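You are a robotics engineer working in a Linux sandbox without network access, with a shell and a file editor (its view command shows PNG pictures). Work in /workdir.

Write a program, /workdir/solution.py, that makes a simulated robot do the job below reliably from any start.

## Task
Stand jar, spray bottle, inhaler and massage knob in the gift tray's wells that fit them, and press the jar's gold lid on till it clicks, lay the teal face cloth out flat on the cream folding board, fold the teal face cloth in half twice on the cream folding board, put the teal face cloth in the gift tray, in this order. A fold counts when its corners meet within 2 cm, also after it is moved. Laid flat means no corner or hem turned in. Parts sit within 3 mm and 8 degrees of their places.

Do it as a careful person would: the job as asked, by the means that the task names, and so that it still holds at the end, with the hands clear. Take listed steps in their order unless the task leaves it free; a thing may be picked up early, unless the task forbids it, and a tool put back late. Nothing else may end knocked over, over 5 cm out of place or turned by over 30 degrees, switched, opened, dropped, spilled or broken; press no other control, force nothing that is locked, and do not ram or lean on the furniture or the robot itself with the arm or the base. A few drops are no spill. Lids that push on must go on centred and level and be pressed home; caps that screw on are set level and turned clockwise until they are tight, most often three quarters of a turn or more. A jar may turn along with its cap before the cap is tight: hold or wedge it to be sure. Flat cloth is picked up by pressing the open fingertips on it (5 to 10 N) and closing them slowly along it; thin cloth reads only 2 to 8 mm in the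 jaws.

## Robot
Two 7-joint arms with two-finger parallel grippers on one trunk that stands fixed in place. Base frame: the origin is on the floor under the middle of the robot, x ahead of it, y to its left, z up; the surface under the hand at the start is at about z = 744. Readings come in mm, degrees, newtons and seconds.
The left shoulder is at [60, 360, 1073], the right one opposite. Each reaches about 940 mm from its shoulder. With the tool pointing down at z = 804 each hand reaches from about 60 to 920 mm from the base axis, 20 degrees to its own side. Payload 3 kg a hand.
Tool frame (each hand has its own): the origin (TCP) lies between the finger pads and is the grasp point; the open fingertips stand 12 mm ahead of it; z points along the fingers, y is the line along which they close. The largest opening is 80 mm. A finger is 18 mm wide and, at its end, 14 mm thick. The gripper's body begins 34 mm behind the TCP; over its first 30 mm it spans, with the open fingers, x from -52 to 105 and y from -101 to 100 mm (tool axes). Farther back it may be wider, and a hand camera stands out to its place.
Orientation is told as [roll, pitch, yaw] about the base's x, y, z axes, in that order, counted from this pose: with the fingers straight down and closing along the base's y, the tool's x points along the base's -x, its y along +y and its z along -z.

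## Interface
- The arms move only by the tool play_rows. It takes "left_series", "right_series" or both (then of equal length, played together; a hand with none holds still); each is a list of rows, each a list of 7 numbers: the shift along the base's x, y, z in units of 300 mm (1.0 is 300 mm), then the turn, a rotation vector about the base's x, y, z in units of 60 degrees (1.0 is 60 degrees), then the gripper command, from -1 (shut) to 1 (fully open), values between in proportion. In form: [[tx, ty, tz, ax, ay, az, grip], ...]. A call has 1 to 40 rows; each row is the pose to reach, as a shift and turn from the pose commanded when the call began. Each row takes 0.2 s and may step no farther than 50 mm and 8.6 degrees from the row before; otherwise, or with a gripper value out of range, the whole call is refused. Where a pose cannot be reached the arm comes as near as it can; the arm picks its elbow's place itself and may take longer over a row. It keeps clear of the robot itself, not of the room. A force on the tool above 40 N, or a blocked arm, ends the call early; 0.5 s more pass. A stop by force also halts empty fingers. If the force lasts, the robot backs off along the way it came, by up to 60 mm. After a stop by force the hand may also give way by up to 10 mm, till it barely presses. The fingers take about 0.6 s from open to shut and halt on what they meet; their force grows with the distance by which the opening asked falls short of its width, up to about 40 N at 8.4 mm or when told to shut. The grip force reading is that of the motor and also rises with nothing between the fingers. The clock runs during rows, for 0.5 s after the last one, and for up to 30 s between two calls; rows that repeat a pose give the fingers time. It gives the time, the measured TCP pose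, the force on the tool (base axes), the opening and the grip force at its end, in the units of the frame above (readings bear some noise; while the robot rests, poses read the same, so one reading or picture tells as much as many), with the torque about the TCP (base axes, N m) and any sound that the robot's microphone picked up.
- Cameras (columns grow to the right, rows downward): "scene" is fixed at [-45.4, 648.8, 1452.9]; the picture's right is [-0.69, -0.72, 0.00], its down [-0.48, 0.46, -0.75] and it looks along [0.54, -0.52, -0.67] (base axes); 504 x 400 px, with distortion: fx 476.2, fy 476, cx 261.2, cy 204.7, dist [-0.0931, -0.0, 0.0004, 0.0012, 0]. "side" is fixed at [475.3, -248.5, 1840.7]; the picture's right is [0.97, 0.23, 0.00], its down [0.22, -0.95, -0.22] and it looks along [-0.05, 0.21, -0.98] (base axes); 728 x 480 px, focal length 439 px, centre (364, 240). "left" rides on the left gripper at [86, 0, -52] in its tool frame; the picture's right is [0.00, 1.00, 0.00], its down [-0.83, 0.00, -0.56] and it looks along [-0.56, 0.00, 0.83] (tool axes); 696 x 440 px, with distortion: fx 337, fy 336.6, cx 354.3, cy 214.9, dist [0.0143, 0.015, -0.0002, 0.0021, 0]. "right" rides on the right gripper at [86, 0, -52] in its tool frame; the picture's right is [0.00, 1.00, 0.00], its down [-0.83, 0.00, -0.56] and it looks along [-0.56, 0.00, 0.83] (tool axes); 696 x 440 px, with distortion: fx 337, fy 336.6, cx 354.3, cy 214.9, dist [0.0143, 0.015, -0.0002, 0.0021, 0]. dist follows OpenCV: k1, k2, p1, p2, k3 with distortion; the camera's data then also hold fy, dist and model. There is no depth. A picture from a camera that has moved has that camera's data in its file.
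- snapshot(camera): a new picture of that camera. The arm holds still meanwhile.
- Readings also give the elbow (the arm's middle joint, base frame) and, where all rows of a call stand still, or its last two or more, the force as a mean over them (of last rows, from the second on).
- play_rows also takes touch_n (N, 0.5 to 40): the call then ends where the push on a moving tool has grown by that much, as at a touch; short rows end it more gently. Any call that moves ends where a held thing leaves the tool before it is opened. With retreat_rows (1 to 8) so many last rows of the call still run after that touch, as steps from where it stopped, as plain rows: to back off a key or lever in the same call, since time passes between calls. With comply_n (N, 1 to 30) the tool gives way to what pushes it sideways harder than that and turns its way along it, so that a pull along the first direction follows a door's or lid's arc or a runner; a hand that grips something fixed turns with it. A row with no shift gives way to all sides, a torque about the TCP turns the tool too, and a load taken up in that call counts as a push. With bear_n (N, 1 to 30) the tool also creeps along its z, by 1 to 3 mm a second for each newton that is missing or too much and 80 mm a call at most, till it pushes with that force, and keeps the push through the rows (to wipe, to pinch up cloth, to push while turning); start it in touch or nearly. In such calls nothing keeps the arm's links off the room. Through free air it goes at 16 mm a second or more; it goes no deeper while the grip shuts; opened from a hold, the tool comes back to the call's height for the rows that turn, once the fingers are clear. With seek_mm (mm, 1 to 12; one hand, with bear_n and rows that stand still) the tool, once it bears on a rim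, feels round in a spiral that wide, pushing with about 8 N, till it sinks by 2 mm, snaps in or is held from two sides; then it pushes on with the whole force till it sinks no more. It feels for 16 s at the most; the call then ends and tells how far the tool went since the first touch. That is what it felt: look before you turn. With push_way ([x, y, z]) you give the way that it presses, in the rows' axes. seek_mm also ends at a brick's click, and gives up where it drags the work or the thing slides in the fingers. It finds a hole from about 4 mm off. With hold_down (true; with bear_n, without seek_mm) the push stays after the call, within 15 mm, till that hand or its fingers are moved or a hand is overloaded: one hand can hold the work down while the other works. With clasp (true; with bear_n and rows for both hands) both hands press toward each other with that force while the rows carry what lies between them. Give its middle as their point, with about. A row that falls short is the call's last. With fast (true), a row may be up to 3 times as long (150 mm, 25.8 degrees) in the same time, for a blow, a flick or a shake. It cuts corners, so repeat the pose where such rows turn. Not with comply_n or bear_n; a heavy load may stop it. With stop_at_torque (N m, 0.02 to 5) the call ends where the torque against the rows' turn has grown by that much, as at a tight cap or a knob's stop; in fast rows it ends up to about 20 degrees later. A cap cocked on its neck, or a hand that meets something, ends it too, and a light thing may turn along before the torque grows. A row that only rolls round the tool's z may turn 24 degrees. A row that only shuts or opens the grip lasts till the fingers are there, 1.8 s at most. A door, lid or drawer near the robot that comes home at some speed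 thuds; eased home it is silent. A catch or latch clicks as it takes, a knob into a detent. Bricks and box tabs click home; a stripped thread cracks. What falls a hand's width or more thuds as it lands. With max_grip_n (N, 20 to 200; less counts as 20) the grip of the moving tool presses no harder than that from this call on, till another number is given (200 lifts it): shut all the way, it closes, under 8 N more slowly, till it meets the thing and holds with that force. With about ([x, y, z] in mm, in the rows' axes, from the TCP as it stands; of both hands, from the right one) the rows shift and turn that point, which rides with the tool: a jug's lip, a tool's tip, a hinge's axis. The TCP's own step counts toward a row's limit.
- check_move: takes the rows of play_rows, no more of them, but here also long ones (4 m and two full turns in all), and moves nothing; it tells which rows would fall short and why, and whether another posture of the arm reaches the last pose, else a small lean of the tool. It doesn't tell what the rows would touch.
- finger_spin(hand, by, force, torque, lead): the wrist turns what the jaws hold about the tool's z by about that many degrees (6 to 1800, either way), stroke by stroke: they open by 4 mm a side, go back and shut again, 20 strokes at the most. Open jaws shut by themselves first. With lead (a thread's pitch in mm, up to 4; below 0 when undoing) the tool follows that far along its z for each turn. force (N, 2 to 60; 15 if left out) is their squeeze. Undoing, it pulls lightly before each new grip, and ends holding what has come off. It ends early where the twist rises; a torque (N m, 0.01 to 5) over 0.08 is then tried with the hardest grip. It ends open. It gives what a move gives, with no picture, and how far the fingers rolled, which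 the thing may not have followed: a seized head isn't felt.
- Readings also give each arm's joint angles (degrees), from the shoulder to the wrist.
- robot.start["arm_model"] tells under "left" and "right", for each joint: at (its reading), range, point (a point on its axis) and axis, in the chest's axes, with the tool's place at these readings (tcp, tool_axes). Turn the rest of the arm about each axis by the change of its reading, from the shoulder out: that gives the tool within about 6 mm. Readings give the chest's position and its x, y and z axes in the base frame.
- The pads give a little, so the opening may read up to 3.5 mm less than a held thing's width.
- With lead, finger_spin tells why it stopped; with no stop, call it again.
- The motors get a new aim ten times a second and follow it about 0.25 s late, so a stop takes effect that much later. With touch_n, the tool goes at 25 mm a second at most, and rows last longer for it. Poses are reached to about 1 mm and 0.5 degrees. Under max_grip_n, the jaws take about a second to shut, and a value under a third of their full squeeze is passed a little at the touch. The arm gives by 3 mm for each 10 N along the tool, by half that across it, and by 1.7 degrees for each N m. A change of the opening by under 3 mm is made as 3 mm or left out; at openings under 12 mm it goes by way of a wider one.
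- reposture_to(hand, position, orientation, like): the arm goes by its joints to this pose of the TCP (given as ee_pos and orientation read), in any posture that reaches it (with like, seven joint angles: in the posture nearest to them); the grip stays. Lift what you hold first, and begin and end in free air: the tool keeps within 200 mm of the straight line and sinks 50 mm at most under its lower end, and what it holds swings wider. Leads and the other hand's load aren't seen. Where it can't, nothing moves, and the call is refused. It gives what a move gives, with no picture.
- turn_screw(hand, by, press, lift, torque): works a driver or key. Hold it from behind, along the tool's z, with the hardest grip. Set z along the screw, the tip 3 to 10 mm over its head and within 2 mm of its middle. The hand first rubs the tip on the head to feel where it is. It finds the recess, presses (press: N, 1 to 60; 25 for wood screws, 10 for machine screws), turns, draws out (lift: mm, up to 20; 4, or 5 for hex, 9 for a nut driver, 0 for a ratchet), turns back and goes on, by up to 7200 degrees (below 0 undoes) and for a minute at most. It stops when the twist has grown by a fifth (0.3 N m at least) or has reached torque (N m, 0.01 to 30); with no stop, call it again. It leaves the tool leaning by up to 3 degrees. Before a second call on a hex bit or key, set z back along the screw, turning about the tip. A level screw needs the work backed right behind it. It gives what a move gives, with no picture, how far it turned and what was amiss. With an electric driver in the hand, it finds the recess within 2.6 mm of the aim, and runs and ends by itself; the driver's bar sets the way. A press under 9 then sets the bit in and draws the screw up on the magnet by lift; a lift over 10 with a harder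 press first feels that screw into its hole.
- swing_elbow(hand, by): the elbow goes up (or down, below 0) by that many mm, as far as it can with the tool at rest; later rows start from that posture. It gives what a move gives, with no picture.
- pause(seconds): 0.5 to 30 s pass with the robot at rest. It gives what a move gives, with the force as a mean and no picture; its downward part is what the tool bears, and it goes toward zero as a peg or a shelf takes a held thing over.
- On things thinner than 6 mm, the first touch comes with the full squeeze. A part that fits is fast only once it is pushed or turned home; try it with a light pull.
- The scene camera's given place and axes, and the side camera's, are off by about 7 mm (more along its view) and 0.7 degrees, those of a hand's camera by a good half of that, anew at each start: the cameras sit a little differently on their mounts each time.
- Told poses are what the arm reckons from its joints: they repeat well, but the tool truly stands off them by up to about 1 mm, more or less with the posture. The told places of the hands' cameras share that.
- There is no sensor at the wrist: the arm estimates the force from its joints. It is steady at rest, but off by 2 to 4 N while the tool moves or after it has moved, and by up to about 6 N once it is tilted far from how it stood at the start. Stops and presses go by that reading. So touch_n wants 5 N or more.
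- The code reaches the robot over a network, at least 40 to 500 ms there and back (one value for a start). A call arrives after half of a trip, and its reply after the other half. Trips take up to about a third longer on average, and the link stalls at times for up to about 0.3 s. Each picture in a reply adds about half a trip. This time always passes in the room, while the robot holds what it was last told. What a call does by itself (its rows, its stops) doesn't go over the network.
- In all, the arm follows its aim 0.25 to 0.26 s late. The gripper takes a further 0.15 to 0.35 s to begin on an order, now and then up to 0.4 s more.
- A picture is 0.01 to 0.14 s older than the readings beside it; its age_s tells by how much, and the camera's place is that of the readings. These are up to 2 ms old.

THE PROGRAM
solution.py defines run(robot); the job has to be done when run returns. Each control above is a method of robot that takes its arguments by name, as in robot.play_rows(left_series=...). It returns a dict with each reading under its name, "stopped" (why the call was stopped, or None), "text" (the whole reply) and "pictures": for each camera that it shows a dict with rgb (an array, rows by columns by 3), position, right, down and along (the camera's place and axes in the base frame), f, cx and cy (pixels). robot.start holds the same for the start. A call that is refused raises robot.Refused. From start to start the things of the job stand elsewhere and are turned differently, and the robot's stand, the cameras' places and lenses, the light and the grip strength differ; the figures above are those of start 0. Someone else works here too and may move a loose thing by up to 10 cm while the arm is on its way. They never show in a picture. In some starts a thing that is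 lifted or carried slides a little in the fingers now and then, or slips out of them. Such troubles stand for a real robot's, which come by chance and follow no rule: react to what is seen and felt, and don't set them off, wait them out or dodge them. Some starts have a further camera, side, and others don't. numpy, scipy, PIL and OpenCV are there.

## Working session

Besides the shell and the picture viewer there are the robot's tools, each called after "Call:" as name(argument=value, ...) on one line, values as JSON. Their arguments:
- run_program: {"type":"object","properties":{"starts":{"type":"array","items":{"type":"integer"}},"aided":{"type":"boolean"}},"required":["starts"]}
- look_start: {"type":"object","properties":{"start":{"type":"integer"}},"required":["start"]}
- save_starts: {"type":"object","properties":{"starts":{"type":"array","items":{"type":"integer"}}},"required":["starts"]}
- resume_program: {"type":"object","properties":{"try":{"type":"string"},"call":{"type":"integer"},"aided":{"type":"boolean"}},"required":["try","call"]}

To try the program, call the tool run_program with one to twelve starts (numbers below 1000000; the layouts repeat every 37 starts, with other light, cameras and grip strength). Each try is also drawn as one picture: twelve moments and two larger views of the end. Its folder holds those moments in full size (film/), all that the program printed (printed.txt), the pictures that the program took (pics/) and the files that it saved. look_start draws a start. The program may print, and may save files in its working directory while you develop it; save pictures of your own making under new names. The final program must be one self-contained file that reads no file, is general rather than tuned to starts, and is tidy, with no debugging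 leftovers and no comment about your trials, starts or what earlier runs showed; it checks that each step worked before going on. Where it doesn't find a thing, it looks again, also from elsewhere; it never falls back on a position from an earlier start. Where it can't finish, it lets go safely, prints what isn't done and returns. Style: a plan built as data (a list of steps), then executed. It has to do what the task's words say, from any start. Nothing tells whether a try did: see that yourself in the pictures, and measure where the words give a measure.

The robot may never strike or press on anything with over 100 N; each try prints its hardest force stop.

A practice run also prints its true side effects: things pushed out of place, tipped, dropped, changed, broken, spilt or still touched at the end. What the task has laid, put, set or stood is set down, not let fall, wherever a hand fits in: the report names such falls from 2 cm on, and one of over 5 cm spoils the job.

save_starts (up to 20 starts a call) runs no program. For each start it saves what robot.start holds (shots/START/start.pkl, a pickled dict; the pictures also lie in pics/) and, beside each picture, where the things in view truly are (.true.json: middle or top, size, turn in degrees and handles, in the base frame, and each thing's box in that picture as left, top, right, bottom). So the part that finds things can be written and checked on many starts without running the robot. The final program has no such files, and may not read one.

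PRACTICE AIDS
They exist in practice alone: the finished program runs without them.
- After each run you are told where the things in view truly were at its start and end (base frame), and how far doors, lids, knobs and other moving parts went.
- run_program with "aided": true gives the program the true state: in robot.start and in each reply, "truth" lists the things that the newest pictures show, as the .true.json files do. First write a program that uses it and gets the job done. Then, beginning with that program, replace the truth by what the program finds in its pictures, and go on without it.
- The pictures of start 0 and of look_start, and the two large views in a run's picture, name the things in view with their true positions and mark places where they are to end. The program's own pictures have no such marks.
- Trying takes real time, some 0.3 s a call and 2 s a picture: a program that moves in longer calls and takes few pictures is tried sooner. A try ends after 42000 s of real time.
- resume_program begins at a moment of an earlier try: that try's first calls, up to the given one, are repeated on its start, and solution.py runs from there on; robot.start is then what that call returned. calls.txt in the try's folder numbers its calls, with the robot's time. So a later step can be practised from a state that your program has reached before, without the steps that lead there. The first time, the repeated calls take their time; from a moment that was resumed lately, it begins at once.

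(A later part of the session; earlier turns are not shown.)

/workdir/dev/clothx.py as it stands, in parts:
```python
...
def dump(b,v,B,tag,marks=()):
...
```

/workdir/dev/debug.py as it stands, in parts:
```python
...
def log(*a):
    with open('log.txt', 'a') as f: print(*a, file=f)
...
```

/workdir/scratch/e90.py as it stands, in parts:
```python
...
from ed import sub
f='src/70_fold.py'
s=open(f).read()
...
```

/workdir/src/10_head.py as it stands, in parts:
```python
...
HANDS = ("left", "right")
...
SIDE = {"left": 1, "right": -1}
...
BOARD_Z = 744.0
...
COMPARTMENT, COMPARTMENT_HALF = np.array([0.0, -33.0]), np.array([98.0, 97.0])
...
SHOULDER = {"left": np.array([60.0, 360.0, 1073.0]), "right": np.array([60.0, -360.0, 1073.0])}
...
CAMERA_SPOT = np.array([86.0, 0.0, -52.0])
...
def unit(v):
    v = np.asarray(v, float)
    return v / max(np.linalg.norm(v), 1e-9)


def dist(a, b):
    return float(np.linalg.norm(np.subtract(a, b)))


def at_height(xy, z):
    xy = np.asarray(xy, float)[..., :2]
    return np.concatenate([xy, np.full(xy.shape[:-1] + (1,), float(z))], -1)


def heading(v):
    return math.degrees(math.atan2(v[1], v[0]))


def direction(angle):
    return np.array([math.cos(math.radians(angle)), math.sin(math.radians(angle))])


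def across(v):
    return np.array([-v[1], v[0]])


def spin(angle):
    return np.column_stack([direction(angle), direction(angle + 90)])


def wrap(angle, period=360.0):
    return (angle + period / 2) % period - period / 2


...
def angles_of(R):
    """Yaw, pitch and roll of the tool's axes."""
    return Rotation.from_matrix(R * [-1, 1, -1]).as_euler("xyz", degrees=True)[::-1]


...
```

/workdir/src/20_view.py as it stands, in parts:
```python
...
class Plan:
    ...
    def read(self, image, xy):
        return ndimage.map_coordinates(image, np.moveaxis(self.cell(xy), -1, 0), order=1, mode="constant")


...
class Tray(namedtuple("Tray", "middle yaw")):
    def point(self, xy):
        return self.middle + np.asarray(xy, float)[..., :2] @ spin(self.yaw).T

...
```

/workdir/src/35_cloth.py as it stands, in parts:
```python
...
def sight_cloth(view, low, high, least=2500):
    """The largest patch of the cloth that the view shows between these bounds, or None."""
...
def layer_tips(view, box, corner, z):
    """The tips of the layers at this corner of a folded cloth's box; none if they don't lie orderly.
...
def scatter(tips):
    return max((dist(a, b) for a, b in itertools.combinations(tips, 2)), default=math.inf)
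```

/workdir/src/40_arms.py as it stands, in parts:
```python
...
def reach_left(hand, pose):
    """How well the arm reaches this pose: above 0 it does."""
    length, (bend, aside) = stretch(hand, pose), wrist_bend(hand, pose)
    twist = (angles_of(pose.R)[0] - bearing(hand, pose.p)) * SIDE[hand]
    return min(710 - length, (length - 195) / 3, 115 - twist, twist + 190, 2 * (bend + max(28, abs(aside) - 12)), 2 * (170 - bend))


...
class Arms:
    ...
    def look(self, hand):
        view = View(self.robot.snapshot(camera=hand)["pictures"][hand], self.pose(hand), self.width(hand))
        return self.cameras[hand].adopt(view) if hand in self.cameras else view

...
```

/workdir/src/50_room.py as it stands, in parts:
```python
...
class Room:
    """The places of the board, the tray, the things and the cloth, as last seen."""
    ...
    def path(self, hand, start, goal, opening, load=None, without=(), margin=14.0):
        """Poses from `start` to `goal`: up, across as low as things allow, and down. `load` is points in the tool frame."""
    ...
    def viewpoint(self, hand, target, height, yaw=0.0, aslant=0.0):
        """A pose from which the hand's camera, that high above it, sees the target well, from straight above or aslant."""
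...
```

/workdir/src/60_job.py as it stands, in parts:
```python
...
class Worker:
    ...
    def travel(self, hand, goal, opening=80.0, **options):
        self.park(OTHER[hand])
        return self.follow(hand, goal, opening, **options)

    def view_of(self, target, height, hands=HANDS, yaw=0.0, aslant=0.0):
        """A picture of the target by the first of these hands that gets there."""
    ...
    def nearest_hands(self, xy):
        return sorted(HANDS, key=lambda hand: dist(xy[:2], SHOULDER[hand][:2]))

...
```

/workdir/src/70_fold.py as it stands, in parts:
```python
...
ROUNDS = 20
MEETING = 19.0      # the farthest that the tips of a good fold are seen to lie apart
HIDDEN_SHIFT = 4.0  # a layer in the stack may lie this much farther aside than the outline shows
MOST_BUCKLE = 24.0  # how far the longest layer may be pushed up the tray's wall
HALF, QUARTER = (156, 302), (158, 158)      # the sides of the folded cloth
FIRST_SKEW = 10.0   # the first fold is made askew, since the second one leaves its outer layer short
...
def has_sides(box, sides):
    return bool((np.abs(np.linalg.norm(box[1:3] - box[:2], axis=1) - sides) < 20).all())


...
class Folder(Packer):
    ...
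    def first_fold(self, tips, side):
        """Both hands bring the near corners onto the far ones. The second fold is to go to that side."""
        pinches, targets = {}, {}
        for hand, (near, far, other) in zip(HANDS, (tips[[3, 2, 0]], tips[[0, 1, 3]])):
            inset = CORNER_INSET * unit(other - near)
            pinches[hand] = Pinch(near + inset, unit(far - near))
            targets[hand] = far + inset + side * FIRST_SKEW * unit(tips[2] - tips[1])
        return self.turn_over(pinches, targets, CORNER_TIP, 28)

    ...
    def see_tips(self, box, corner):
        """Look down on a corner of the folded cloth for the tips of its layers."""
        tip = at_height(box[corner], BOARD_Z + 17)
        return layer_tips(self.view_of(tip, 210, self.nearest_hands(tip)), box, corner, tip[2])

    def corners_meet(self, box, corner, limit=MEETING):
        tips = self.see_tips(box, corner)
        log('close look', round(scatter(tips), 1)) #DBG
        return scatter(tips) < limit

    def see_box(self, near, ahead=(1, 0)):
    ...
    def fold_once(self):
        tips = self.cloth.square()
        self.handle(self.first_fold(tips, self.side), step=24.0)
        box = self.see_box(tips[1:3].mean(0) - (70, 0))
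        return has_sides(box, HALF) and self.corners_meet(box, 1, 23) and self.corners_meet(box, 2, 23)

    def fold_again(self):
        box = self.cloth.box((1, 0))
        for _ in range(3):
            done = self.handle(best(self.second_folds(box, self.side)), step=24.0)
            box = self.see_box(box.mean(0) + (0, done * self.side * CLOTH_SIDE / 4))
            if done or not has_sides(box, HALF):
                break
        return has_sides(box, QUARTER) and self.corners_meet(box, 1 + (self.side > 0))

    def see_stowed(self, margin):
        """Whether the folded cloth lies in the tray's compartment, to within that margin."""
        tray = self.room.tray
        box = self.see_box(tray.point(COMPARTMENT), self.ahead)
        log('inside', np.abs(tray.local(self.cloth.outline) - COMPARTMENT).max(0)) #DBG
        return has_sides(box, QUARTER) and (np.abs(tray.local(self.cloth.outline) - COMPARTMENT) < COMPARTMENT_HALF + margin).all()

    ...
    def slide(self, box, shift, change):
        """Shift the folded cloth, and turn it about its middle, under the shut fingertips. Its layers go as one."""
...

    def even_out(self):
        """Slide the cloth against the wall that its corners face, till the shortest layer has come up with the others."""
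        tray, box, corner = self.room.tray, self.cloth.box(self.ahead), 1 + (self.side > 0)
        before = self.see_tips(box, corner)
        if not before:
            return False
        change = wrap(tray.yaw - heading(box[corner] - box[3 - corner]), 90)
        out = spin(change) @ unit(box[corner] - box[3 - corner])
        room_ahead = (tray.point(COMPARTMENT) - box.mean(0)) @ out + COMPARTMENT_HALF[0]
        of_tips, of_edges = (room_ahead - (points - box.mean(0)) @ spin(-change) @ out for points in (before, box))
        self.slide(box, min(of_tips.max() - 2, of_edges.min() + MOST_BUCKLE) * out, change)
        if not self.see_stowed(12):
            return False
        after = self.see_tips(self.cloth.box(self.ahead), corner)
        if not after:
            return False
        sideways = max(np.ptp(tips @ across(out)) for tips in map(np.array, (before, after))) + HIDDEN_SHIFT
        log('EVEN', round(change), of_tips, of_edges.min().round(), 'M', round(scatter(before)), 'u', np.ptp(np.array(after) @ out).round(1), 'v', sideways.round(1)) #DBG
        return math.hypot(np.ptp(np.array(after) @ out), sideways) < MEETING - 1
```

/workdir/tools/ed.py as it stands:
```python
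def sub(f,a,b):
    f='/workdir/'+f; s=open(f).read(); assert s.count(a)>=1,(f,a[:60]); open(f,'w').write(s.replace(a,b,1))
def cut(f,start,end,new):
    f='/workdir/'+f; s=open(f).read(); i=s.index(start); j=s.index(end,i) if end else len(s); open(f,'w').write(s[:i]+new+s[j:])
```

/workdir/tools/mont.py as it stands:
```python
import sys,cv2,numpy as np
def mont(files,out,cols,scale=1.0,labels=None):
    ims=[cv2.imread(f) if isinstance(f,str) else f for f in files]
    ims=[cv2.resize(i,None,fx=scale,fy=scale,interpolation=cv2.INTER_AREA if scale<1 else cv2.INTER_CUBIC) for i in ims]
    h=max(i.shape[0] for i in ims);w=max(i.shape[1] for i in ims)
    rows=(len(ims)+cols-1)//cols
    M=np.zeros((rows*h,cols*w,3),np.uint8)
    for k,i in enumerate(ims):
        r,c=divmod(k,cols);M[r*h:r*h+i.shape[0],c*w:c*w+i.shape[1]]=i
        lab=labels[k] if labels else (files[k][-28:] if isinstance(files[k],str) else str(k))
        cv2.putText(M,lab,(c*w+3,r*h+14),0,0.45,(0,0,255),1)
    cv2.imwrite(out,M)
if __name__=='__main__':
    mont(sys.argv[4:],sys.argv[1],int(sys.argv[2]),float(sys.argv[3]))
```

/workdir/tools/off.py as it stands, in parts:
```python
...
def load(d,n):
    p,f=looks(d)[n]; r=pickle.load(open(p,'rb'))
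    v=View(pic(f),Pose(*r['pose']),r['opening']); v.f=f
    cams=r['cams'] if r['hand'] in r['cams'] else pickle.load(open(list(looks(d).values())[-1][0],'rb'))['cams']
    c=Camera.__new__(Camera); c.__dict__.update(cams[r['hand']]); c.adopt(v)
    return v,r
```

```bash
cd /workdir; cat > scratch/t88.py <<'EOF'
# dataset of stowed stacks: overhead outline + close look + truth, in the (u,v) frame of the tray
import sys; sys.path.insert(0,'/workdir/tools')
from off import *
D=[]
for d in sorted(glob.glob('/workdir/runs/04[34]_*')):
    L=open(d+'/log.txt').read().split('\n'); n=over=None; instow=False; k=0; order=None
    for i,l in enumerate(L):
        m=re.match(r'#(\d+) look \w+ \((\[\[.*?\]\])',l)
        if m: n=int(m[1]); c=np.array(eval(m[2]))
        if l.startswith('box'): over=n
        if l.startswith('> fold_once'): instow=False; k=0; c1=None
        if l.startswith('< fold_once'): c1=c
        if l.startswith('< fold_again'): c2=c
        if l.startswith('> stow'): instow=True
        if l.startswith('tips') and instow:
            tag=next((x.split()[1:3] for x in L[i:i+3] if x.startswith('TUCK') and '#' in x),None)
            tag=(int(tag[0]),tag[1][0]) if tag else (0,'su'[k%2]); k+=1
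            if tag[1] not in 'su': continue
            v,r=load(d,over); vc,rc=load(d,n); tray=Tray(*r['tray'])
            cl=sight_cloth(v,tray.middle-250,tray.middle+250); tip=c[:,:2].mean(0)
            u=max((direction(tray.yaw),-direction(tray.yaw)),key=lambda w:w@(tip-cl.middle)); vv=max((across(u),-across(u)),key=lambda w:w@(tip-cl.middle))
            box=cl.box(vv); corner=int(np.linalg.norm(box-tip,axis=1).argmin())
            # identities: top = highest after fold 2, its partner from fold 1
            top=c2[:,2].argmax(); dd=np.linalg.norm(c1[:,:2]-c1[top,:2],axis=1); dd[top]=999; b2=dd.argmin(); rest=sorted(set(range(4))-{top,b2},key=lambda j:c1[j,2])
            ids=[rest[0],rest[1],b2,top]
            D.append(dict(d=d,name=d[14:17]+'.'+d.split('start')[1],tag=tag,over=over,close=n,u=u,v=vv,box=box,corner=corner,true=c[ids],fold2=c2[ids],fold1=c1[ids],outline=cl.outline,cam=v.place,camc=vc.place,tips=np.array(layer_tips(vc,box,corner,761)),tray=tuple(tray),board=r['board']))
pickle.dump(D,open('/workdir/scratch/stacks.pkl','wb')); print(len(D))
EOF
python3 scratch/t88.py; cat > scratch/t89.py <<'EOF'
import sys; sys.path.insert(0,'/workdir/tools')
from off import *
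D=pickle.load(open('/workdir/scratch/stacks.pkl','rb')); R=[]
for s in D:
    if s['tag'][1]!='s' or not len(s['tips']): continue
    b=s['box']; k=s['corner']; v=unit(b[1]-b[0]); u=unit(b[k]-b[3-k]); o=b[k]
    P=np.column_stack([(s['outline']-o)@u,(s['outline']-o)@v]); end=P[(P[:,0]>-50)]
    tv=(s['true'][:,:2]-o)@v; ev=(s['tips']-o)@v; A,B=tv[:2].mean(),tv[2:].mean()
    R.append([min(A,B)-end[:,1].min(), tv.max()-end[:,1].max(), tv.max()-ev.max(), tv[3]-ev[0], np.ptp(tv), np.ptp(end[:,1]), np.ptp(ev), ev.max()-end[:,1].min()])
    if s['tag'][0]==0: print(s['name'],s['tag'][0],'true v',tv.round(),'est',ev.round(),'end',end[:,1].min().round(),end[:,1].max().round(),'K',R[-1][0].round(),'cam',((s['camc'][:2]-o)@np.array([u,v]).T).round())
R=np.array(R); print(len(R),R.mean(0),R.std(0)); print(np.corrcoef(R[:,4:].T))
EOF
python3 scratch/t89.py
```

```text
115
043.74 0 true v [-14. -12. -20. -13.] est [-15. -16. -10.] end -158.0 -1.0 K 141.0 cam [  9. -98.]
043.76 0 true v [-21. -21. -20. -12.] est [-15. -15. -11.] end -163.0 0.0 K 142.0 cam [  6. -14.]
043.78 0 true v [-15. -14. -17. -10.] est [ -8. -14.  -9.] end -159.0 0.0 K 144.0 cam [  3. -55.]
043.79 0 true v [-29. -18. -26. -25.] est [-26. -27. -20.] end -165.0 -6.0 K 140.0 cam [ -4. -61.]
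043.79 0 true v [-20. -23. -17. -22.] est [-24. -17. -13.] end -163.0 -0.0 K 141.0 cam [  5. -20.]
043.80 0 true v [-20. -24. -18. -14.] est [-17. -16. -12.] end -165.0 -1.0 K 143.0 cam [ -0. -22.]
043.83 0 true v [ -6. -16. -17. -11.] est [-12.  -4.  -7.] end -157.0 -1.0 K 143.0 cam [ -2. -21.]
043.87 0 true v [ -7.  -7. -15. -11.] est [-10.  -4.  -5.] end -155.0 -4.0 K 142.0 cam [  2. -19.]
043.88 0 true v [-15. -17. -10.  -4.] est [ -6. -11.  -2.] end -162.0 -0.0 K 146.0 cam [ -3. -18.]
043.88 0 true v [  0.  -8. -16. -13.] est [-16.  -4.  -0.] end -155.0 -2.0 K 141.0 cam [ -2. -18.]
043.91 0 true v [-14. -12. -16. -14.] est [-14. -10. -10.] end -157.0 -3.0 K 142.0 cam [-18. -97.]
043.92 0 true v [ -6.  -8. -16.  -6.] est [-9. -4. -5.] end -155.0 0.0 K 144.0 cam [  1. -18.]
043.93 0 true v [ -2. -17. -13. -15.] est [-18.   0.  -3.] end -157.0 0.0 K 143.0 cam [ -2. -19.]
043.98 0 true v [ -1. -13. -17. -20.] est [-17. -12.  -2.] end -154.0 -0.0 K 136.0 cam [ -0. -57.]
044.112 0 true v [-29. -30. -15.  -8.] est [-11. -15.  -7.] end -171.0 0.0 K 142.0 cam [ -4. -49.]
044.114 0 true v [-13. -19. -14. -11.] est [-14. -18. -13.] end -160.0 0.0 K 143.0 cam [  5. -19.]
044.118 0 true v [-17. -21. -22. -18.] est [-16. -20. -14.] end -163.0 -6.0 K 143.0 cam [ -56. -140.]
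044.118 0 true v [-18. -14. -25. -20.] est [-21. -22. -15.] end -160.0 -6.0 K 137.0 cam [ -61. -137.]
044.119 0 true v [-14. -17. -17. -16.] est [-20. -14. -14.] end -158.0 -2.0 K 142.0 cam [ -5. -16.]
044.121 0 true v [-26. -27. -25. -13.] est [-16. -22. -14.] end -170.0 0.0 K 143.0 cam [ -1. -21.]
044.122 0 true v [ 2.  2. -0.  9.] est [5. 9. 4.] end -162.0 0.0 K 164.0 cam [-1. 21.]
044.123 0 true v [-22. -18. -27. -19.] est [-21. -28. -15.] end -163.0 -4.0 K 140.0 cam [  -4. -149.]
044.126 0 true v [ -5. -15. -22. -17.] est [-11. -16. -10.] end -154.0 -5.0 K 135.0 cam [ -20. -142.]
044.132 0 true v [ -6. -11. -14.  -5.] est [ -7. -12.  -3.] end -154.0 -0.0 K 144.0 cam [-38. -46.]
044.133 0 true v [-19. -28. -31. -31.] est [-28. -26. -23.] end -166.0 -12.0 K 135.0 cam [  6. -94.]
58 [141.91  -7.12  -1.4    0.86  13.67 159.39   9.44 153.67] [4.21 4.98 2.16 2.36 4.97 5.53 3.93 5.9 ]
[[1.   0.22 0.61 0.49]
 [0.22 1.   0.15 0.7 ]
 [0.61 0.15 1.   0.3 ]
 [0.49 0.7  0.3  1.  ]]
```

```bash
cd /workdir; cat > scratch/t90.py <<'EOF'
import sys; sys.path.insert(0,'/workdir/tools')
from off import *
D=pickle.load(open('/workdir/scratch/stacks.pkl','rb')); R=[]; N=[]
for s,t in zip(D,D[1:]):
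    if s['tag'][1]!='s' or t['tag'][1]!='u' or s['d']!=t['d'] or not len(s['tips']) or s['name']=='044.122': continue
    b=s['box']; k=s['corner']; v=unit(b[1]-b[0]); u=unit(b[k]-b[3-k]); o=b[k]; F=np.array([u,v]).T
    P=(s['outline']-o)@F; tv=(s['true'][:,:2]-o)@v; E=(s['tips']-o)@F; c=(s['camc'][:2]-o)@F; h=s['camc'][2]
    at=lambda p,z: c+(p-c)*(h-z)/(h-761)
    top=at(E[0],768)
    crease=P[P[:,0]>-50][:,1].min()
    way=direction(65); far=P[(P@way).argmax()]
    tt=t['true'][:,:2]; T=max(dist(a,b) for a in tt for b in tt)
    R.append([T,np.ptp(tv),tv.max(),tv.min(),tv[3],top[1],E[0,1],E[:,1].max(),E[:,1].min(),far[1],crease+142,c[1],np.ptp(t['tips']@t['u']),np.ptp(tt@t['u'])]); N.append(f"{s['name']}/{s['tag'][0]}")
R=np.array(R); T,V,hi,lo,top,top_e,top0,ehi,elo,far,cr,cam,U,Ut=R.T
def st(n,x): print(n,x.mean().round(1),x.std().round(1),x.min().round(),x.max().round())
st('top z768',top-top_e); st('top z761',top-top0); st('hi close',hi-ehi); st('hi far',hi-far); st('hi max',hi-np.maximum(ehi,far)); st('lo est',lo-elo); st('lo crease',lo-cr); st('lo min',lo-np.minimum(top_e,cr)); st('U',Ut-U)
for n,x in (('old',ehi-elo),('close',ehi-np.minimum(top_e,cr)),('far',far-np.minimum(top_e,cr)),('max',np.maximum(far,ehi)-np.minimum(top_e,cr)),('mean',(far+ehi)/2-np.minimum(top_e,cr)),('mean-cr',(far+ehi)/2-cr)):
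    st('V '+n,V-x); S=np.hypot(x+(V-x).mean(),U*0.8)
    print('   lowest S of T>=19.5:',np.sort(S[T>=19.5])[:4],' accepted below it',(S<S[T>=19.5].min()).sum(),'of',len(S),'good',(T<19.5).sum(),' res',(T-S).std().round(1))
x=np.maximum(far,ehi)-np.minimum(top_e,cr)
for i in np.argsort(x): print(N[i],f'T{T[i]:.0f} V{V[i]:.0f} x{x[i]:.0f} U{U[i]:.0f}/{Ut[i]:.0f}',end=' | ')
EOF
python3 scratch/t90.py
```

```text
top z768 2.0 2.1 -2.0 6.0
top z761 0.8 2.3 -7.0 4.0
hi close -1.4 2.2 -5.0 5.0
hi far -6.0 4.5 -14.0 4.0
hi max -6.3 4.1 -14.0 1.0
lo est -5.8 3.8 -15.0 3.0
lo crease -3.8 3.9 -13.0 3.0
lo min -2.9 3.8 -13.0 3.0
U -2.4 4.2 -13.0 3.0
V old 4.4 3.9 -4.0 13.0
   lowest S of T>=19.5: [12.68 13.22 16.52 18.77]  accepted below it 11 of 56 good 41  res 3.6
V close 1.5 4.3 -5.0 12.0
   lowest S of T>=19.5: [ 9.72 13.58 16.03 16.65]  accepted below it 2 of 56 good 41  res 4.1
V far -3.1 6.4 -14.0 15.0
   lowest S of T>=19.5: [ 9.68 11.65 13.63 14.25]  accepted below it 1 of 56 good 41  res 5.0
V max -3.4 5.9 -14.0 8.0
   lowest S of T>=19.5: [ 9.46 13.44 14.32 14.56]  accepted below it 1 of 56 good 41  res 4.9
V mean -0.8 5.0 -8.0 12.0
   lowest S of T>=19.5: [ 9.7  14.11 14.18 14.78]  accepted below it 1 of 56 good 41  res 4.3
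V mean-cr 0.1 5.5 -8.0 13.0
   lowest S of T>=19.5: [ 8.51 13.97 14.55 14.65]  accepted below it 0 of 56 good 41  res 4.6
043.93/1 T16 V11 x7 U10/12 | 044.118/0 T15 V5 x7 U18/13 | 043.87/0 T14 V8 x9 U25/12 | 044.126/0 T20 V17 x10 U9/8 | 043.83/1 T18 V18 x10 U14/4 | 043.98/2 T18 V17 x11 U12/6 | 043.83/2 T20 V19 x11 U16/7 | 044.132/0 T13 V9 x11 U8/9 | 043.91/0 T9 V4 x12 U10/9 | 043.98/4 T21 V19 x12 U13/6 | 043.83/3 T20 V21 x13 U14/5 | 043.87/1 T16 V11 x13 U22/12 | 043.92/0 T13 V11 x13 U6/6 | 043.83/0 T10 V11 x13 U14/4 | 043.98/3 T20 V20 x14 U12/2 | 043.98/1 T17 V17 x14 U7/3 | 043.79/0 T19 V11 x14 U18/17 | 043.83/4 T17 V16 x15 U19/8 | 043.78/4 T21 V20 x15 U11/10 | 043.78/0 T13 V7 x16 U14/10 | 043.93/2 T19 V14 x16 U10/12 | 043.88/0 T17 V16 x16 U10/10 | 043.74/0 T11 V7 x16 U9/8 | 043.74/3 T19 V14 x16 U11/11 | 044.133/0 T13 V12 x16 U14/3 | 043.92/1 T18 V15 x16 U13/12 | 043.74/4 T16 V14 x16 U4/6 | 044.114/0 T13 V8 x17 U8/9 | 044.119/0 T5 V3 x17 U7/5 | 043.74/1 T16 V12 x17 U12/12 | 044.118/0 T12 V11 x18 U7/8 | 043.98/0 T21 V19 x18 U12/11 | 043.87/2 T16 V13 x18 U25/12 | 043.93/0 T17 V15 x18 U8/7 | 043.74/2 T13 V11 x18 U6/8 | 043.93/3 T23 V18 x18 U15/16 | 043.88/0 T18 V13 x19 U13/13 | 043.91/3 T13 V12 x19 U6/5 | 043.91/2 T14 V10 x19 U11/10 | 043.91/1 T10 V9 x20 U6/5 | 044.123/0 T11 V9 x21 U9/9 | 043.76/1 T15 V12 x21 U10/9 | 043.80/0 T12 V10 x21 U9/8 | 043.78/1 T16 V17 x21 U8/6 | 043.76/0 T10 V9 x21 U6/6 | 043.88/1 T20 V17 x21 U12/12 | 043.78/3 T19 V18 x22 U9/7 | 043.92/2 T21 V17 x22 U13/14 | 043.80/2 T14 V11 x24 U10/11 | 043.78/2 T24 V23 x24 U13/9 | 043.80/1 T17 V13 x25 U12/12 | 043.92/3 T24 V20 x25 U15/15 | 043.92/4 T25 V21 x27 U14/15 | 044.121/0 T16 V14 x28 U8/8 | 044.112/0 T22 V21 x28 U5/5 | 043.92/5 T28 V27 x31 U19/19 | 
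```

```bash
cd /workdir; cat > scratch/t91.py <<'EOF'
import sys; sys.path.insert(0,'/workdir/tools')
from off import *
D=pickle.load(open('/workdir/scratch/stacks.pkl','rb')); R=[]
f=lambda x: np.array([x[0]-x[1],x[3]-x[2],x[:2].mean()-x[2:].mean()])
for s in D:
    if s['tag']!=(0,'s'): continue
    v=unit(s['box'][1]-s['box'][0]); c1=s['fold1'][:,:2]; n=across(unit(c1[:2].mean(0)-c1[2:].mean(0))); n*=np.sign(n[0])
    a=c1@n; L=open(s['d']+'/log.txt').read()
    H=re.findall(r'> handle H\((\d+),(\w)\[.*?\](-?\d+) n(\d+)\)',L[:L.index(f"#{s['close']} look")])[-2:]
    R.append([*f(a)[:2],*f(s['fold2'][:,:2]@n),*f(s['true'][:,:2]@v)])
    print(s['name'],'f1',f(a)[:2].round(),'f2',f(s['fold2'][:,:2]@n).round(),'st',f(s['true'][:,:2]@v).round(),'turn',round(wrap(heading(v)-heading(n))),H,'B',s['board'].round())
R=np.array(R); print('A1-A2,B1-B2 | A1-A2,B1-B2,A-B | same'); print(R.mean(0),R.std(0)); d=R[:,5:]-R[:,2:5]; print('stow change',d.mean(0),d.std(0)); d=R[:,2:4]-R[:,:2]; print('f2 change',d.mean(0),d.std(0))
EOF
python3 scratch/t91.py
```

```text
043.74 f1 [ 2. -2.] f2 [ 2. -1.  5.] st [-2.  6.  3.] turn 8 [('84', 'l', '90', '6'), ('82', 'r', '92', '9')] B [522.  25.]
043.76 f1 [-1.  1.] f2 [-3.  1.  0.] st [-0.  8. -5.] turn 2 [('87', 'l', '92', '6'), ('82', 'r', '92', '9')] B [523.  24.]
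043.78 f1 [0. 0.] f2 [ 1. -1.  1.] st [-1.  7. -1.] turn -3 [('112', 'l', '90', '6'), ('80', 'l', '90', '9')] B [623. 174.]
043.79 f1 [ 5. -5.] f2 [  3. -15.  10.] st [-11.   0.   2.] turn -2 [('247', 'l', '88', '6'), ('141', 'r', '85', '9')] B [723.  25.]
043.79 f1 [  3. -11.] f2 [  0. -13.   1.] st [ 3. -5. -2.] turn -15 [('159', 'l', '-90', '6'), ('311', 'r', '-89', '9')] B [723.  25.]
043.80 f1 [6. 0.] f2 [ 4.  1. -3.] st [ 4.  4. -6.] turn 3 [('118', 'r', '88', '6'), ('93', 'r', '86', '9')] B [623.  25.]
043.83 f1 [8. 6.] f2 [ 1.  2. -2.] st [10.  6.  3.] turn 9 [('86', 'l', '87', '6'), ('90', 'r', '87', '9')] B [571.  75.]
043.87 f1 [ 3. -6.] f2 [ 2. -4.  7.] st [0. 4. 6.] turn -10 [('86', 'l', '93', '6'), ('86', 'r', '92', '9')] B [524. 176.]
043.88 f1 [6. 1.] f2 [ 6. -1. -5.] st [ 2.  6. -9.] turn 3 [('145', 'l', '86', '6'), ('87', 'l', '87', '9')] B [572. 324.]
043.88 f1 [6. 4.] f2 [ 3. -5.  4.] st [ 8.  3. 11.] turn 8 [('145', 'l', '85', '6'), ('98', 'l', '82', '9')] B [572. 324.]
043.91 f1 [ 6. -6.] f2 [ 3. -6.  6.] st [-2.  2.  2.] turn -8 [('80', 'l', '89', '6'), ('86', 'l', '89', '9')] B [623. 274.]
043.92 f1 [3. 3.] f2 [2. 4. 5.] st [ 3. 11.  4.] turn 2 [('106', 'l', '90', '6'), ('89', 'l', '90', '9')] B [573. 175.]
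043.93 f1 [15. -6.] f2 [ 14. -10.   3.] st [15. -3.  4.] turn -6 [('88', 'l', '92', '6'), ('91', 'r', '93', '9')] B [524. 125.]
043.98 f1 [12. -1.] f2 [ 8. -6.  8.] st [12. -3. 12.] turn 3 [('147', 'l', '87', '6'), ('93', 'l', '84', '9')] B [623. 225.]
044.112 f1 [ 4. -3.] f2 [  3.   0. -11.] st [  0.   6. -18.] turn -1 [('252', 'r', '90', '6'), ('153', 'r', '89', '9')] B [723.  24.]
044.114 f1 [5. 1.] f2 [ 4. -4.  6.] st [ 6.  3. -4.] turn 21 [('188', 'l', '86', '6'), ('128', 'r', '85', '9')] B [672.  76.]
044.118 f1 [ 5. -0.] f2 [ 7. -1.  1.] st [4. 4. 1.] turn -23 [('82', 'l', '90', '6'), ('168', 'r', '91', '9')] B [622. 124.]
044.118 f1 [ 2. -2.] f2 [ 2. -2.  7.] st [-3.  5.  7.] turn -24 [('82', 'l', '90', '6'), ('152', 'r', '90', '9')] B [622. 124.]
044.119 f1 [ 1. -3.] f2 [-2. -5.  1.] st [3. 1. 1.] turn -11 [('86', 'l', '91', '6'), ('91', 'l', '91', '9')] B [623. 126.]
044.121 f1 [3. 3.] f2 [ 2.  4. -4.] st [ 1. 11. -8.] turn -3 [('103', 'r', '88', '6'), ('91', 'r', '87', '9')] B [622.  24.]
044.122 f1 [ 4. -3.] f2 [ 5. -5. -2.] st [-0. 10. -2.] turn 172 [('134', 'l', '-90', '6'), ('359', 'r', '-90', '9')] B [722.  25.]
044.123 f1 [0. 5.] f2 [-2.  2.  3.] st [-4.  9.  3.] turn 3 [('66', 'l', '85', '6'), ('427', 'l', '85', '9')] B [671. 175.]
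044.126 f1 [8. 3.] f2 [5. 4. 2.] st [11.  4. 10.] turn -10 [('82', 'l', '91', '6'), ('116', 'r', '92', '9')] B [573. 125.]
044.132 f1 [3. 2.] f2 [3. 1. 3.] st [4. 9. 1.] turn -9 [('82', 'l', '89', '6'), ('89', 'l', '90', '9')] B [522. 225.]
044.133 f1 [ 9. -3.] f2 [ 6. -5. 12.] st [10. -1.  7.] turn 3 [('135', 'l', '91', '6'), ('131', 'r', '92', '9')] B [672.  75.]
A1-A2,B1-B2 | A1-A2,B1-B2,A-B | same
[ 4.77 -0.89  3.18 -2.56  2.24  2.95  4.29  0.89] [3.61 3.89 3.37 4.93 5.07 5.64 4.18 6.59]
stow change [-0.23  6.84 -1.35] [4.76 3.07 4.11]
f2 change [-1.59 -1.67] [1.91 3.  ]
```

```bash
cd /workdir; cat > scratch/t92.py <<'EOF'
import sys; sys.path.insert(0,'/workdir/tools')
from off import *
D=pickle.load(open('/workdir/scratch/stacks.pkl','rb')); R=[]; N=[]
for s,t in zip(D,D[1:]):
    if s['tag'][1]!='s' or t['tag'][1]!='u' or s['d']!=t['d'] or not len(s['tips']) or s['name']=='044.122': continue
    row=[]
    for q in (s,t):
        b=q['box']; k=q['corner']; v=unit(b[1]-b[0]); u=unit(b[k]-b[3-k]); o=b[k]; F=np.array([u,v]).T
        P=(q['outline']-o)@F; tv=(q['true'][:,:2]-o)@v; E=(q['tips']-o)@F; c=(q['camc'][:2]-o)@F; h=q['camc'][2]; C=(q['cam'][:2]-o)@F
        top=(c+(E[0]-c)*(h-768)/(h-761))[1]
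        crease=P[P[:,0]>-50][:,1].min(); near=P[P[:,0]>-35][:,1].min()
        row+=[np.ptp(tv),tv.max(),tv.min(),tv[:2].mean(),tv[2:].mean(),top,E[:,1].max(),E[:,1].min(),crease,near,C[1]-crease,c[1]]
    tt=t['true'][:,:2]; T=max(dist(a,b) for a in tt for b in tt)
    R.append([T,np.ptp(t['tips']@t['u']),*row]); N.append(f"{s['name']}/{s['tag'][0]}")
R=np.array(R); T,U=R[:,:2].T
def st(n,x): print(n,x.mean().round(1),x.std().round(1),x.min().round(),x.max().round())
X={}
for j,n in enumerate(('pre','post')):
    V,hi,lo,A,B,top,ehi,elo,cr,near,C,c=R[:,2+12*j:14+12*j].T; print(n,'camera',C.min(),C.max())
    for nm,x in (('50',cr),('35',near),('par',cr+C*10/450),('par20',cr+C*20/450)):
        st(' K '+nm,np.minimum(A,B)-x)
    st(' K A short',(A-cr)[A<B-3]); st(' K B short',(B-cr)[B<A-3])
    for K in (142,139):
      for k in (1,1.5,2):
        l=np.minimum(elo,top+k*np.minimum(cr+K-top,0)); st(f' lo K{K} k{k}',lo-l); X[n,K,k]=ehi-l
    X[n,0,0]=ehi-elo
for key in [(0,0)]+[(K,k) for K in (142,139) for k in (1,1.5,2)]:
    x=np.maximum(X[('pre',*key)],X[('post',*key)]); V=R[:,14]; S=np.hypot(x+(V-x).mean(),0.8*U); bad=np.sort(S[T>=19.5])
    print(key,'bias',(V-x).mean().round(1),'sd',(V-x).std().round(1),'bad S',bad[:6].round(1),'good accepted below 2nd/3rd bad',(S[T<19.5]<bad[1]).sum(),(S[T<19.5]<bad[2]).sum(),'of',(T<19.5).sum(),[N[i] for i in np.argsort(np.where(T>=19.5,S,99))[:3]])
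EOF
python3 scratch/t92.py
```

```text
pre camera -235.72399853696444 44.50021700764722
 K 50 141.5 3.1 135.0 147.0
 K 35 141.3 3.1 135.0 147.0
 K par 142.8 2.7 137.0 146.0
 K par20 144.1 3.3 138.0 151.0
 K A short 143.4 2.1 140.0 147.0
 K B short 139.1 2.8 135.0 144.0
 lo K142 k1 -2.2 3.2 -11.0 3.0
 lo K142 k1.5 0.4 5.2 -11.0 10.0
 lo K142 k2 3.2 7.9 -11.0 22.0
 lo K139 k1 -0.3 3.5 -9.0 6.0
 lo K139 k1.5 3.5 6.2 -8.0 15.0
 lo K139 k2 7.5 9.2 -7.0 28.0
post camera -235.00243961517197 49.61809821676819
 K 50 143.2 3.2 137.0 148.0
 K 35 143.0 3.3 137.0 148.0
 K par 144.5 2.5 138.0 149.0
 K par20 145.8 3.0 139.0 152.0
 K A short 144.8 2.0 141.0 148.0
 K B short 140.8 2.9 137.0 147.0
 lo K142 k1 -1.8 3.9 -13.0 4.0
 lo K142 k1.5 1.7 5.9 -9.0 13.0
 lo K142 k2 5.1 8.5 -9.0 24.0
 lo K139 k1 0.9 4.1 -10.0 7.0
 lo K139 k1.5 5.7 6.4 -9.0 18.0
 lo K139 k2 10.5 9.3 -9.0 30.0
(0, 0) bias 4.1 sd 3.8 bad S [12.4 12.9 16.3 18.8 19.8 20. ] good accepted below 2nd/3rd bad 10 20 of 41 ['044.126/0', '044.112/0', '043.92/2']
(142, 1) bias -0.6 sd 4.3 bad S [ 9.5 16.5 17.9 18.1 18.2 18.4] good accepted below 2nd/3rd bad 27 31 of 41 ['044.126/0', '043.98/4', '043.83/3']
(142, 1.5) bias -4.0 sd 6.5 bad S [ 7.6 14.5 15.5 15.5 15.5 16.1] good accepted below 2nd/3rd bad 18 20 of 41 ['044.126/0', '043.98/4', '043.83/3']
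(142, 2) bias -7.3 sd 9.2 bad S [ 6.9 12.9 13.  13.1 13.4 14.5] good accepted below 2nd/3rd bad 16 16 of 41 ['044.126/0', '043.78/4', '043.98/0']
(139, 1) bias -3.1 sd 4.7 bad S [ 9.8 16.2 16.2 16.4 18.1 18.4] good accepted below 2nd/3rd bad 23 24 of 41 ['044.126/0', '043.98/0', '043.78/4']
(139, 1.5) bias -7.8 sd 7.2 bad S [ 7.8 12.7 12.7 15.  15.7 16.5] good accepted below 2nd/3rd bad 11 11 of 41 ['044.126/0', '043.78/4', '043.98/0']
(139, 2) bias -12.6 sd 10.1 bad S [ 6.9 10.2 12.8 13.5 13.5 14.9] good accepted below 2nd/3rd bad 8 15 of 41 ['044.126/0', '043.98/0', '043.78/4']
```

```bash
cd /workdir; cat > scratch/t93.py <<'EOF'
import sys; sys.path.insert(0,'/workdir/tools')
from off import *
D=pickle.load(open('/workdir/scratch/stacks.pkl','rb'))
for s in D:
    if s['tag']!=(0,'s'): continue
    room=Room(s['board']); out=[]
    for tip in (at_height(s['box'][s['corner']],761),at_height(s['fold2'].mean(0),761)):
        views=[]
        for hand,yaw,back in itertools.product(HANDS,(0,90,-90),(0,30,60,90)):
            pose=room.viewpoint(hand,tip-(back,0,0),210,yaw)
            if pose is not None:
                off=(pose.p+pose.R@CAMERA_SPOT)[:2]-tip[:2]
                views.append((np.linalg.norm(off)+abs(yaw)/3+dist(tip[:2],SHOULDER[hand][:2])/20,hand[0],angles_of(pose.R)[:2].round().astype(int).tolist(),off.round().astype(int).tolist(),round(reach_left(hand,pose))))
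        out+=[round(room.wall-tip[0]),*min(views,key=first)[1:]]
    print(s['name'],'old',(s['camc'][:2]-s['box'][s['corner']]).round(),*out)
EOF
python3 scratch/t93.py; grep -n "def hand_points" -A14 src/*.py | cut -d- -f3-; grep -n "^def reach_left" -A12 src/*.py | cut -d- -f3-; grep -n "MOST_YAW =" src/*.py
```

```text
043.74 old [-99.  -3.] 116 r [90, 22] [-30, -18] 107 107 l [90, 22] [-30, -18] 13
043.76 old [-15.   5.] 192 r [0, 22] [-18, 0] 103 101 l [90, 22] [-30, -18] 13
043.78 old [-55.   6.] 156 r [90, 22] [0, -18] 41 116 l [90, 22] [-30, -18] 25
043.79 old [-61.   1.] 207 r [90, 22] [0, -18] 67 101 l [90, 22] [-30, -18] 15
043.79 old [-20.  -0.] 243 r [0, 22] [-18, 0] 23 97 r [-90, 22] [-30, 18] 8
043.80 old [-22.  -0.] 237 r [0, 22] [-18, 0] 98 84 l [90, 22] [-60, -18] 13
043.83 old [-21.  -4.] 218 r [0, 22] [-18, 0] 95 94 l [90, 22] [-30, -18] 17
043.87 old [-19.   5.] 221 r [0, 22] [-18, 0] 88 99 l [90, 22] [-30, -18] 24
043.88 old [-18.  -3.] 190 l [0, 22] [-18, 0] 68 99 l [90, 22] [-30, -18] 36
043.88 old [-18.  -3.] 199 l [0, 22] [-18, 0] 78 91 l [90, 22] [-60, -18] 36
043.91 old [-99.  -1.] 120 l [0, 12] [-86, 0] 9 98 l [90, 22] [-30, -18] 31
043.92 old [-18.   0.] 249 r [0, 22] [-18, 0] 85 99 l [90, 22] [-30, -18] 25
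043.93 old [-19.  -0.] 224 r [0, 22] [-18, 0] 90 69 l [90, 22] [-60, -18] 20
043.98 old [-57.   1.] 186 r [90, 22] [0, -18] 34 92 l [90, 22] [-30, -18] 27
044.112 old [-50.  -2.] 202 r [90, 22] [0, -18] 60 102 l [90, 22] [-30, -18] 15
044.114 old [-20.  -1.] 231 r [0, 22] [-18, 0] 34 105 l [90, 22] [-30, -18] 18
044.118 old [-151.    3.] 43 r [90, 22] [-90, -18] 70 106 l [90, 22] [-30, -18] 22
044.118 old [-150.    1.] 48 r [90, 22] [-90, -18] 83 101 l [90, 22] [-30, -18] 21
044.119 old [-17.  -2.] 191 r [0, 22] [-18, 0] 41 108 l [90, 22] [-30, -18] 22
044.121 old [-21.   1.] 222 r [0, 22] [-18, 0] 95 89 l [90, 22] [-60, -18] 13
044.122 old [-21.   2.] 273 r [0, 22] [-18, 0] 41 104 r [-90, 22] [-30, 18] 8
044.123 old [-149.    3.] 93 r [-90, 22] [-30, 18] 6 88 l [90, 22] [-60, -18] 25
044.126 old [-144.    1.] 52 r [90, 22] [-90, -18] 121 100 l [90, 22] [-30, -18] 22
044.132 old [-52. -30.] 124 r [90, 22] [0, -18] 82 104 l [90, 22] [-30, -18] 29
044.133 old [-94.  -0.] 137 r [90, 22] [0, -18] 21 108 l [90, 22] [-30, -18] 18
src/40_arms.py:23:def hand_points(opening):
    """Points on the hand, in its tool frame."""
    finger = np.array([[x, opening / 2 + share * thickness, z] for x in (-9.5, 0, 9.5) for share in (0, 0.5, 1)
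                       for z, thickness in ((FINGERTIP, 14), (4, 14), (-6, 16), (-16, 20), (-26, 25))])
    return np.vstack([finger, finger * (1, -1, 1), HAND_BODY])


def bearing(hand, xy):
    return heading(np.asarray(xy)[:2] - SHOULDER[hand][:2])


def stretch(hand, pose):
    """How far the wrist lies from the shoulder."""
    arm = pose.p - WRIST_BACK * pose.R[:, 2] - SHOULDER[hand]
    along = arm @ pose.R[:, 2]
src/40_arms.py:52:def reach_left(hand, pose):
    """How well the arm reaches this pose: above 0 it does."""
    length, (bend, aside) = stretch(hand, pose), wrist_bend(hand, pose)
    twist = (angles_of(pose.R)[0] - bearing(hand, pose.p)) * SIDE[hand]
    return min(710 - length, (length - 195) / 3, 115 - twist, twist + 190, 2 * (bend + max(28, abs(aside) - 12)), 2 * (170 - bend))


def hands_apart(poses, opening):
    """The gap between the two hands at these poses."""
    left, right = (poses[hand].p + hand_points(opening) @ poses[hand].R.T for hand in HANDS)
    return cKDTree(left).query(right)[0].min()


src/50_room.py:11:MOST_YAW = 172
```

```bash
cd /workdir; cat > scratch/e91.py <<'EOF'
import sys; sys.path.insert(0,'tools')
from ed import sub
f='src/70_fold.py'
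sub(f,'''        """Look down on a corner of the folded cloth for the tips of its layers."""
        tip = at_height(box[corner], BOARD_Z + 17)
        return layer_tips(self.view_of(tip, 210, self.nearest_hands(tip)), box, corner, tip[2])

    def corners_meet(self, box, corner, limit=MEETING):
        tips = self.see_tips(box, corner)
        log('close look', round(scatter(tips), 1)) #DBG
        return scatter(tips) < limit
''','''        """Look down on a corner of the folded cloth, as steeply as the wall allows, for the tips of its layers."""
        tip, views = at_height(box[corner], BOARD_Z + 17), []
        for hand, yaw, back in itertools.product(HANDS, (0, 90, -90), (0, 30, 60, 90)):
            pose = self.room.viewpoint(hand, tip - (back, 0, 0), 210, yaw)
            if pose is not None:
                aside = dist((pose.p + pose.R @ CAMERA_SPOT)[:2], tip[:2])
                views.append((aside + abs(yaw) / 2 + max(30 - reach_left(hand, pose), 0) + dist(tip, SHOULDER[hand]) / 20, hand, pose))
        _, hand, pose = min(views, key=first)
        self.travel(hand, pose)
        return layer_tips(self.arms.look(hand), box, corner, tip[2])

    def see_stack(self, box):
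        """The tips of the twice folded cloth. A half that lies hidden under the other shows by its crease."""
        corner, outline = 1 + (self.side > 0), self.cloth.outline
        ahead, out = unit(box[1] - box[0]), unit(box[corner] - box[3 - corner])
        hidden = (outline[(box[corner] - outline) @ out < 50] @ ahead).min() + CREASE_TO_TIP
        tips = self.see_tips(box, corner)
        if tips and hidden < (tips @ ahead).min():
            tips.append(np.mean(tips, 0) + (hidden - np.mean(tips @ ahead)) * ahead)
        log('stack', round(min(scatter(tips), 99), 1), len(tips)) #DBG
        return np.array(tips)
''')
sub(f,"return has_sides(box, HALF) and self.corners_meet(box, 1, 23) and self.corners_meet(box, 2, 23)","return has_sides(box, HALF) and all(scatter(self.see_tips(box, corner)) < MEETING_ONCE for corner in (1, 2))")
sub(f,"return has_sides(box, QUARTER) and self.corners_meet(box, 1 + (self.side > 0))","return has_sides(box, QUARTER) and scatter(self.see_stack(box)) < MEETING_TWICE")
s=open(f).read(); i=s.index('    def even_out(')
open(f,'w').write(s[:i]+'''    def even_out(self):
        """Slide the cloth against the wall that its corners face, till the shortest layer has come up with the others."""
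        tray, box = self.room.tray, self.cloth.box(self.ahead)
        before = self.see_stack(box)
        if not len(before):
            return False
        facing = self.side * unit(box[2] - box[1])
        change = wrap(tray.yaw - heading(facing), 90)
        out = spin(change) @ facing
        wall = (tray.point(COMPARTMENT) - box.mean(0)) @ out + COMPARTMENT_HALF[0]
        tip_gaps, edge_gaps = (wall - (points - box.mean(0)) @ facing for points in (before, box))
        self.slide(box, min(tip_gaps.max() - 2, edge_gaps.min() + MOST_BUCKLE) * out, change)
        after = self.see_stack(self.cloth.box(self.ahead)) if self.see_stowed(12) else []
        if not len(after):
            return False
        sideways = max(np.ptp(before @ across(facing)), np.ptp(after @ across(out)))
        log('EVEN', round(change), tip_gaps, edge_gaps.min().round(), 'M', round(scatter(before)), 'u', np.ptp(after @ out).round(1), 'v', sideways.round(1)) #DBG
        return math.hypot(0.8 * np.ptp(after @ out), sideways) < MEETING_STOWED
''')
sub(f,'''MEETING = 19.0      # the farthest that the tips of a good fold are seen to lie apart
HIDDEN_SHIFT = 4.0  # a layer in the stack may lie this much farther aside than the outline shows
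''','''MEETING_ONCE, MEETING_TWICE, MEETING_STOWED = 23.0, 19.0, 16.5      # how far apart the tips of a good fold are seen
CREASE_TO_TIP = 142.0
''')
sub(f,'''            targets[hand] = far + inset + side * FIRST_SKEW * unit(tips[2] - tips[1])
''','''            beyond = 4.0 if side == SIDE[hand] else 1.5
            targets[hand] = far + inset + side * FIRST_SKEW * unit(tips[2] - tips[1]) + beyond * unit(far - near)
''')
EOF
python3 scratch/e91.py; grep -v '^#[0-9]* look\|^box\|^tray by' runs/044_start127/log.txt | cut -c1-215 | sed -n '/pack sealed\|pack spray/,$p' | head -42
```

```text
> pack spray bottle
> next_transfer spray bottle
< next_transfer (spray bottle, None, G(16,left,[ 40. -32.],w20/36))
> take spray bottle G(16,left,[ 40. -32.],w20/36)
#32 [52.2 +11s] 19  L [638.3, 775.5, 862.8] [-0.5, -32.0, 40.2] w36.6 g0.0 F[-0.4, 0.8, 0.8] J[-32, 37, -4, 111, -4, 0, 9] 
#34 [53.7 +3s] 2  L [638.6, 773.9, 837.9] [0.0, -32.2, 40.0] w36.6 g0.1 F[1.1, -0.1, 0.5] J[-31, 40, -5, 110, -4, -3, 10] 
#35 [56.0 +5s] 3 {'touch_n': 9} L [638.5, 774.5, 795.6] [0.0, -32.2, 40.0] w36.6 g0.0 F[1.0, -1.1, -0.4] J[-31, 46, -5, 108, -4, -6, 10] 
#36 [57.1 +3s] 1  L [638.4, 774.6, 796.0] [0.4, -31.9, 39.8] w19.4 g34.3 F[1.4, -0.6, 1.0] J[-31, 46, -6, 108, -4, -5, 10] 
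< take True
> put_in_well
> carry [672.2  17.1 744. ] 70 ()
#38 [59.7 +9s] 27  L [647.9, 564.1, 824.9] [0.2, -31.9, 40.0] w0.0 g26.3 F[0.6, 1.5, 1.1] J[11, 36, -27, 128, 8, -9, 24] stopped in row 9 (left hand): the held thing left the tool; the commanded pose is now the meas
#39 [60.9 +3s] 1  L [647.9, 564.0, 824.8] [0.2, -31.9, 39.9] w32.0 g0.1 F[0.8, 1.0, 2.1] J[11, 36, -27, 128, 8, -9, 24] 
#40 [62.1 +3s] 3  L [647.7, 564.0, 888.7] [0.2, -31.9, 39.9] w32.0 g0.0 F[0.1, -0.9, 0.9] J[18, 28, -35, 130, 7, -2, 23] 
> search_thing spray bottle
> search function [126.8 240.2] spray bottle
#41 [62.9 +2s] 1  L [647.3, 564.3, 906.1] [0.2, -31.9, 39.9] w32.0 g0.0 F[1.1, 1.4, -0.1] J[21, 26, -37, 131, 7, 0, 23] 
#42 [65.7 +5s] 11  L [593.0, 564.6, 985.4] [0.1, 1.8, 0.2] w80.0 g0.2 F[0.7, 0.1, 0.9] J[-2, 11, -20, 118, 4, 53, -23] 
> examine View spray bottle
#44 [68.5 +5s] 5  L [649.3, 633.4, 966.7] [0.1, -7.8, 0.0] w80.0 g0.0 F[0.8, 0.0, 0.9] J[-8, 22, -18, 109, 14, 45, -35] 
examine 2.567868649491765 [733.3 648.6 752.5] 82.330772867907 -79.18262003994879
< examine True
< search True
< search_thing None
< carry None
< put_in_well None
> next_transfer spray bottle
< next_transfer (spray bottle, None, None)
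> nudge spray bottle
> empty_hands
< empty_hands None
> pack spray bottle
> next_transfer spray bottle
< next_transfer (spray bottle, None, None)
> nudge spray bottle
> empty_hands
< empty_hands None
> pack spray bottle
> next_transfer spray bottle
< next_transfer (spray bottle, None, None)
> nudge spray bottle
> empty_hands
```

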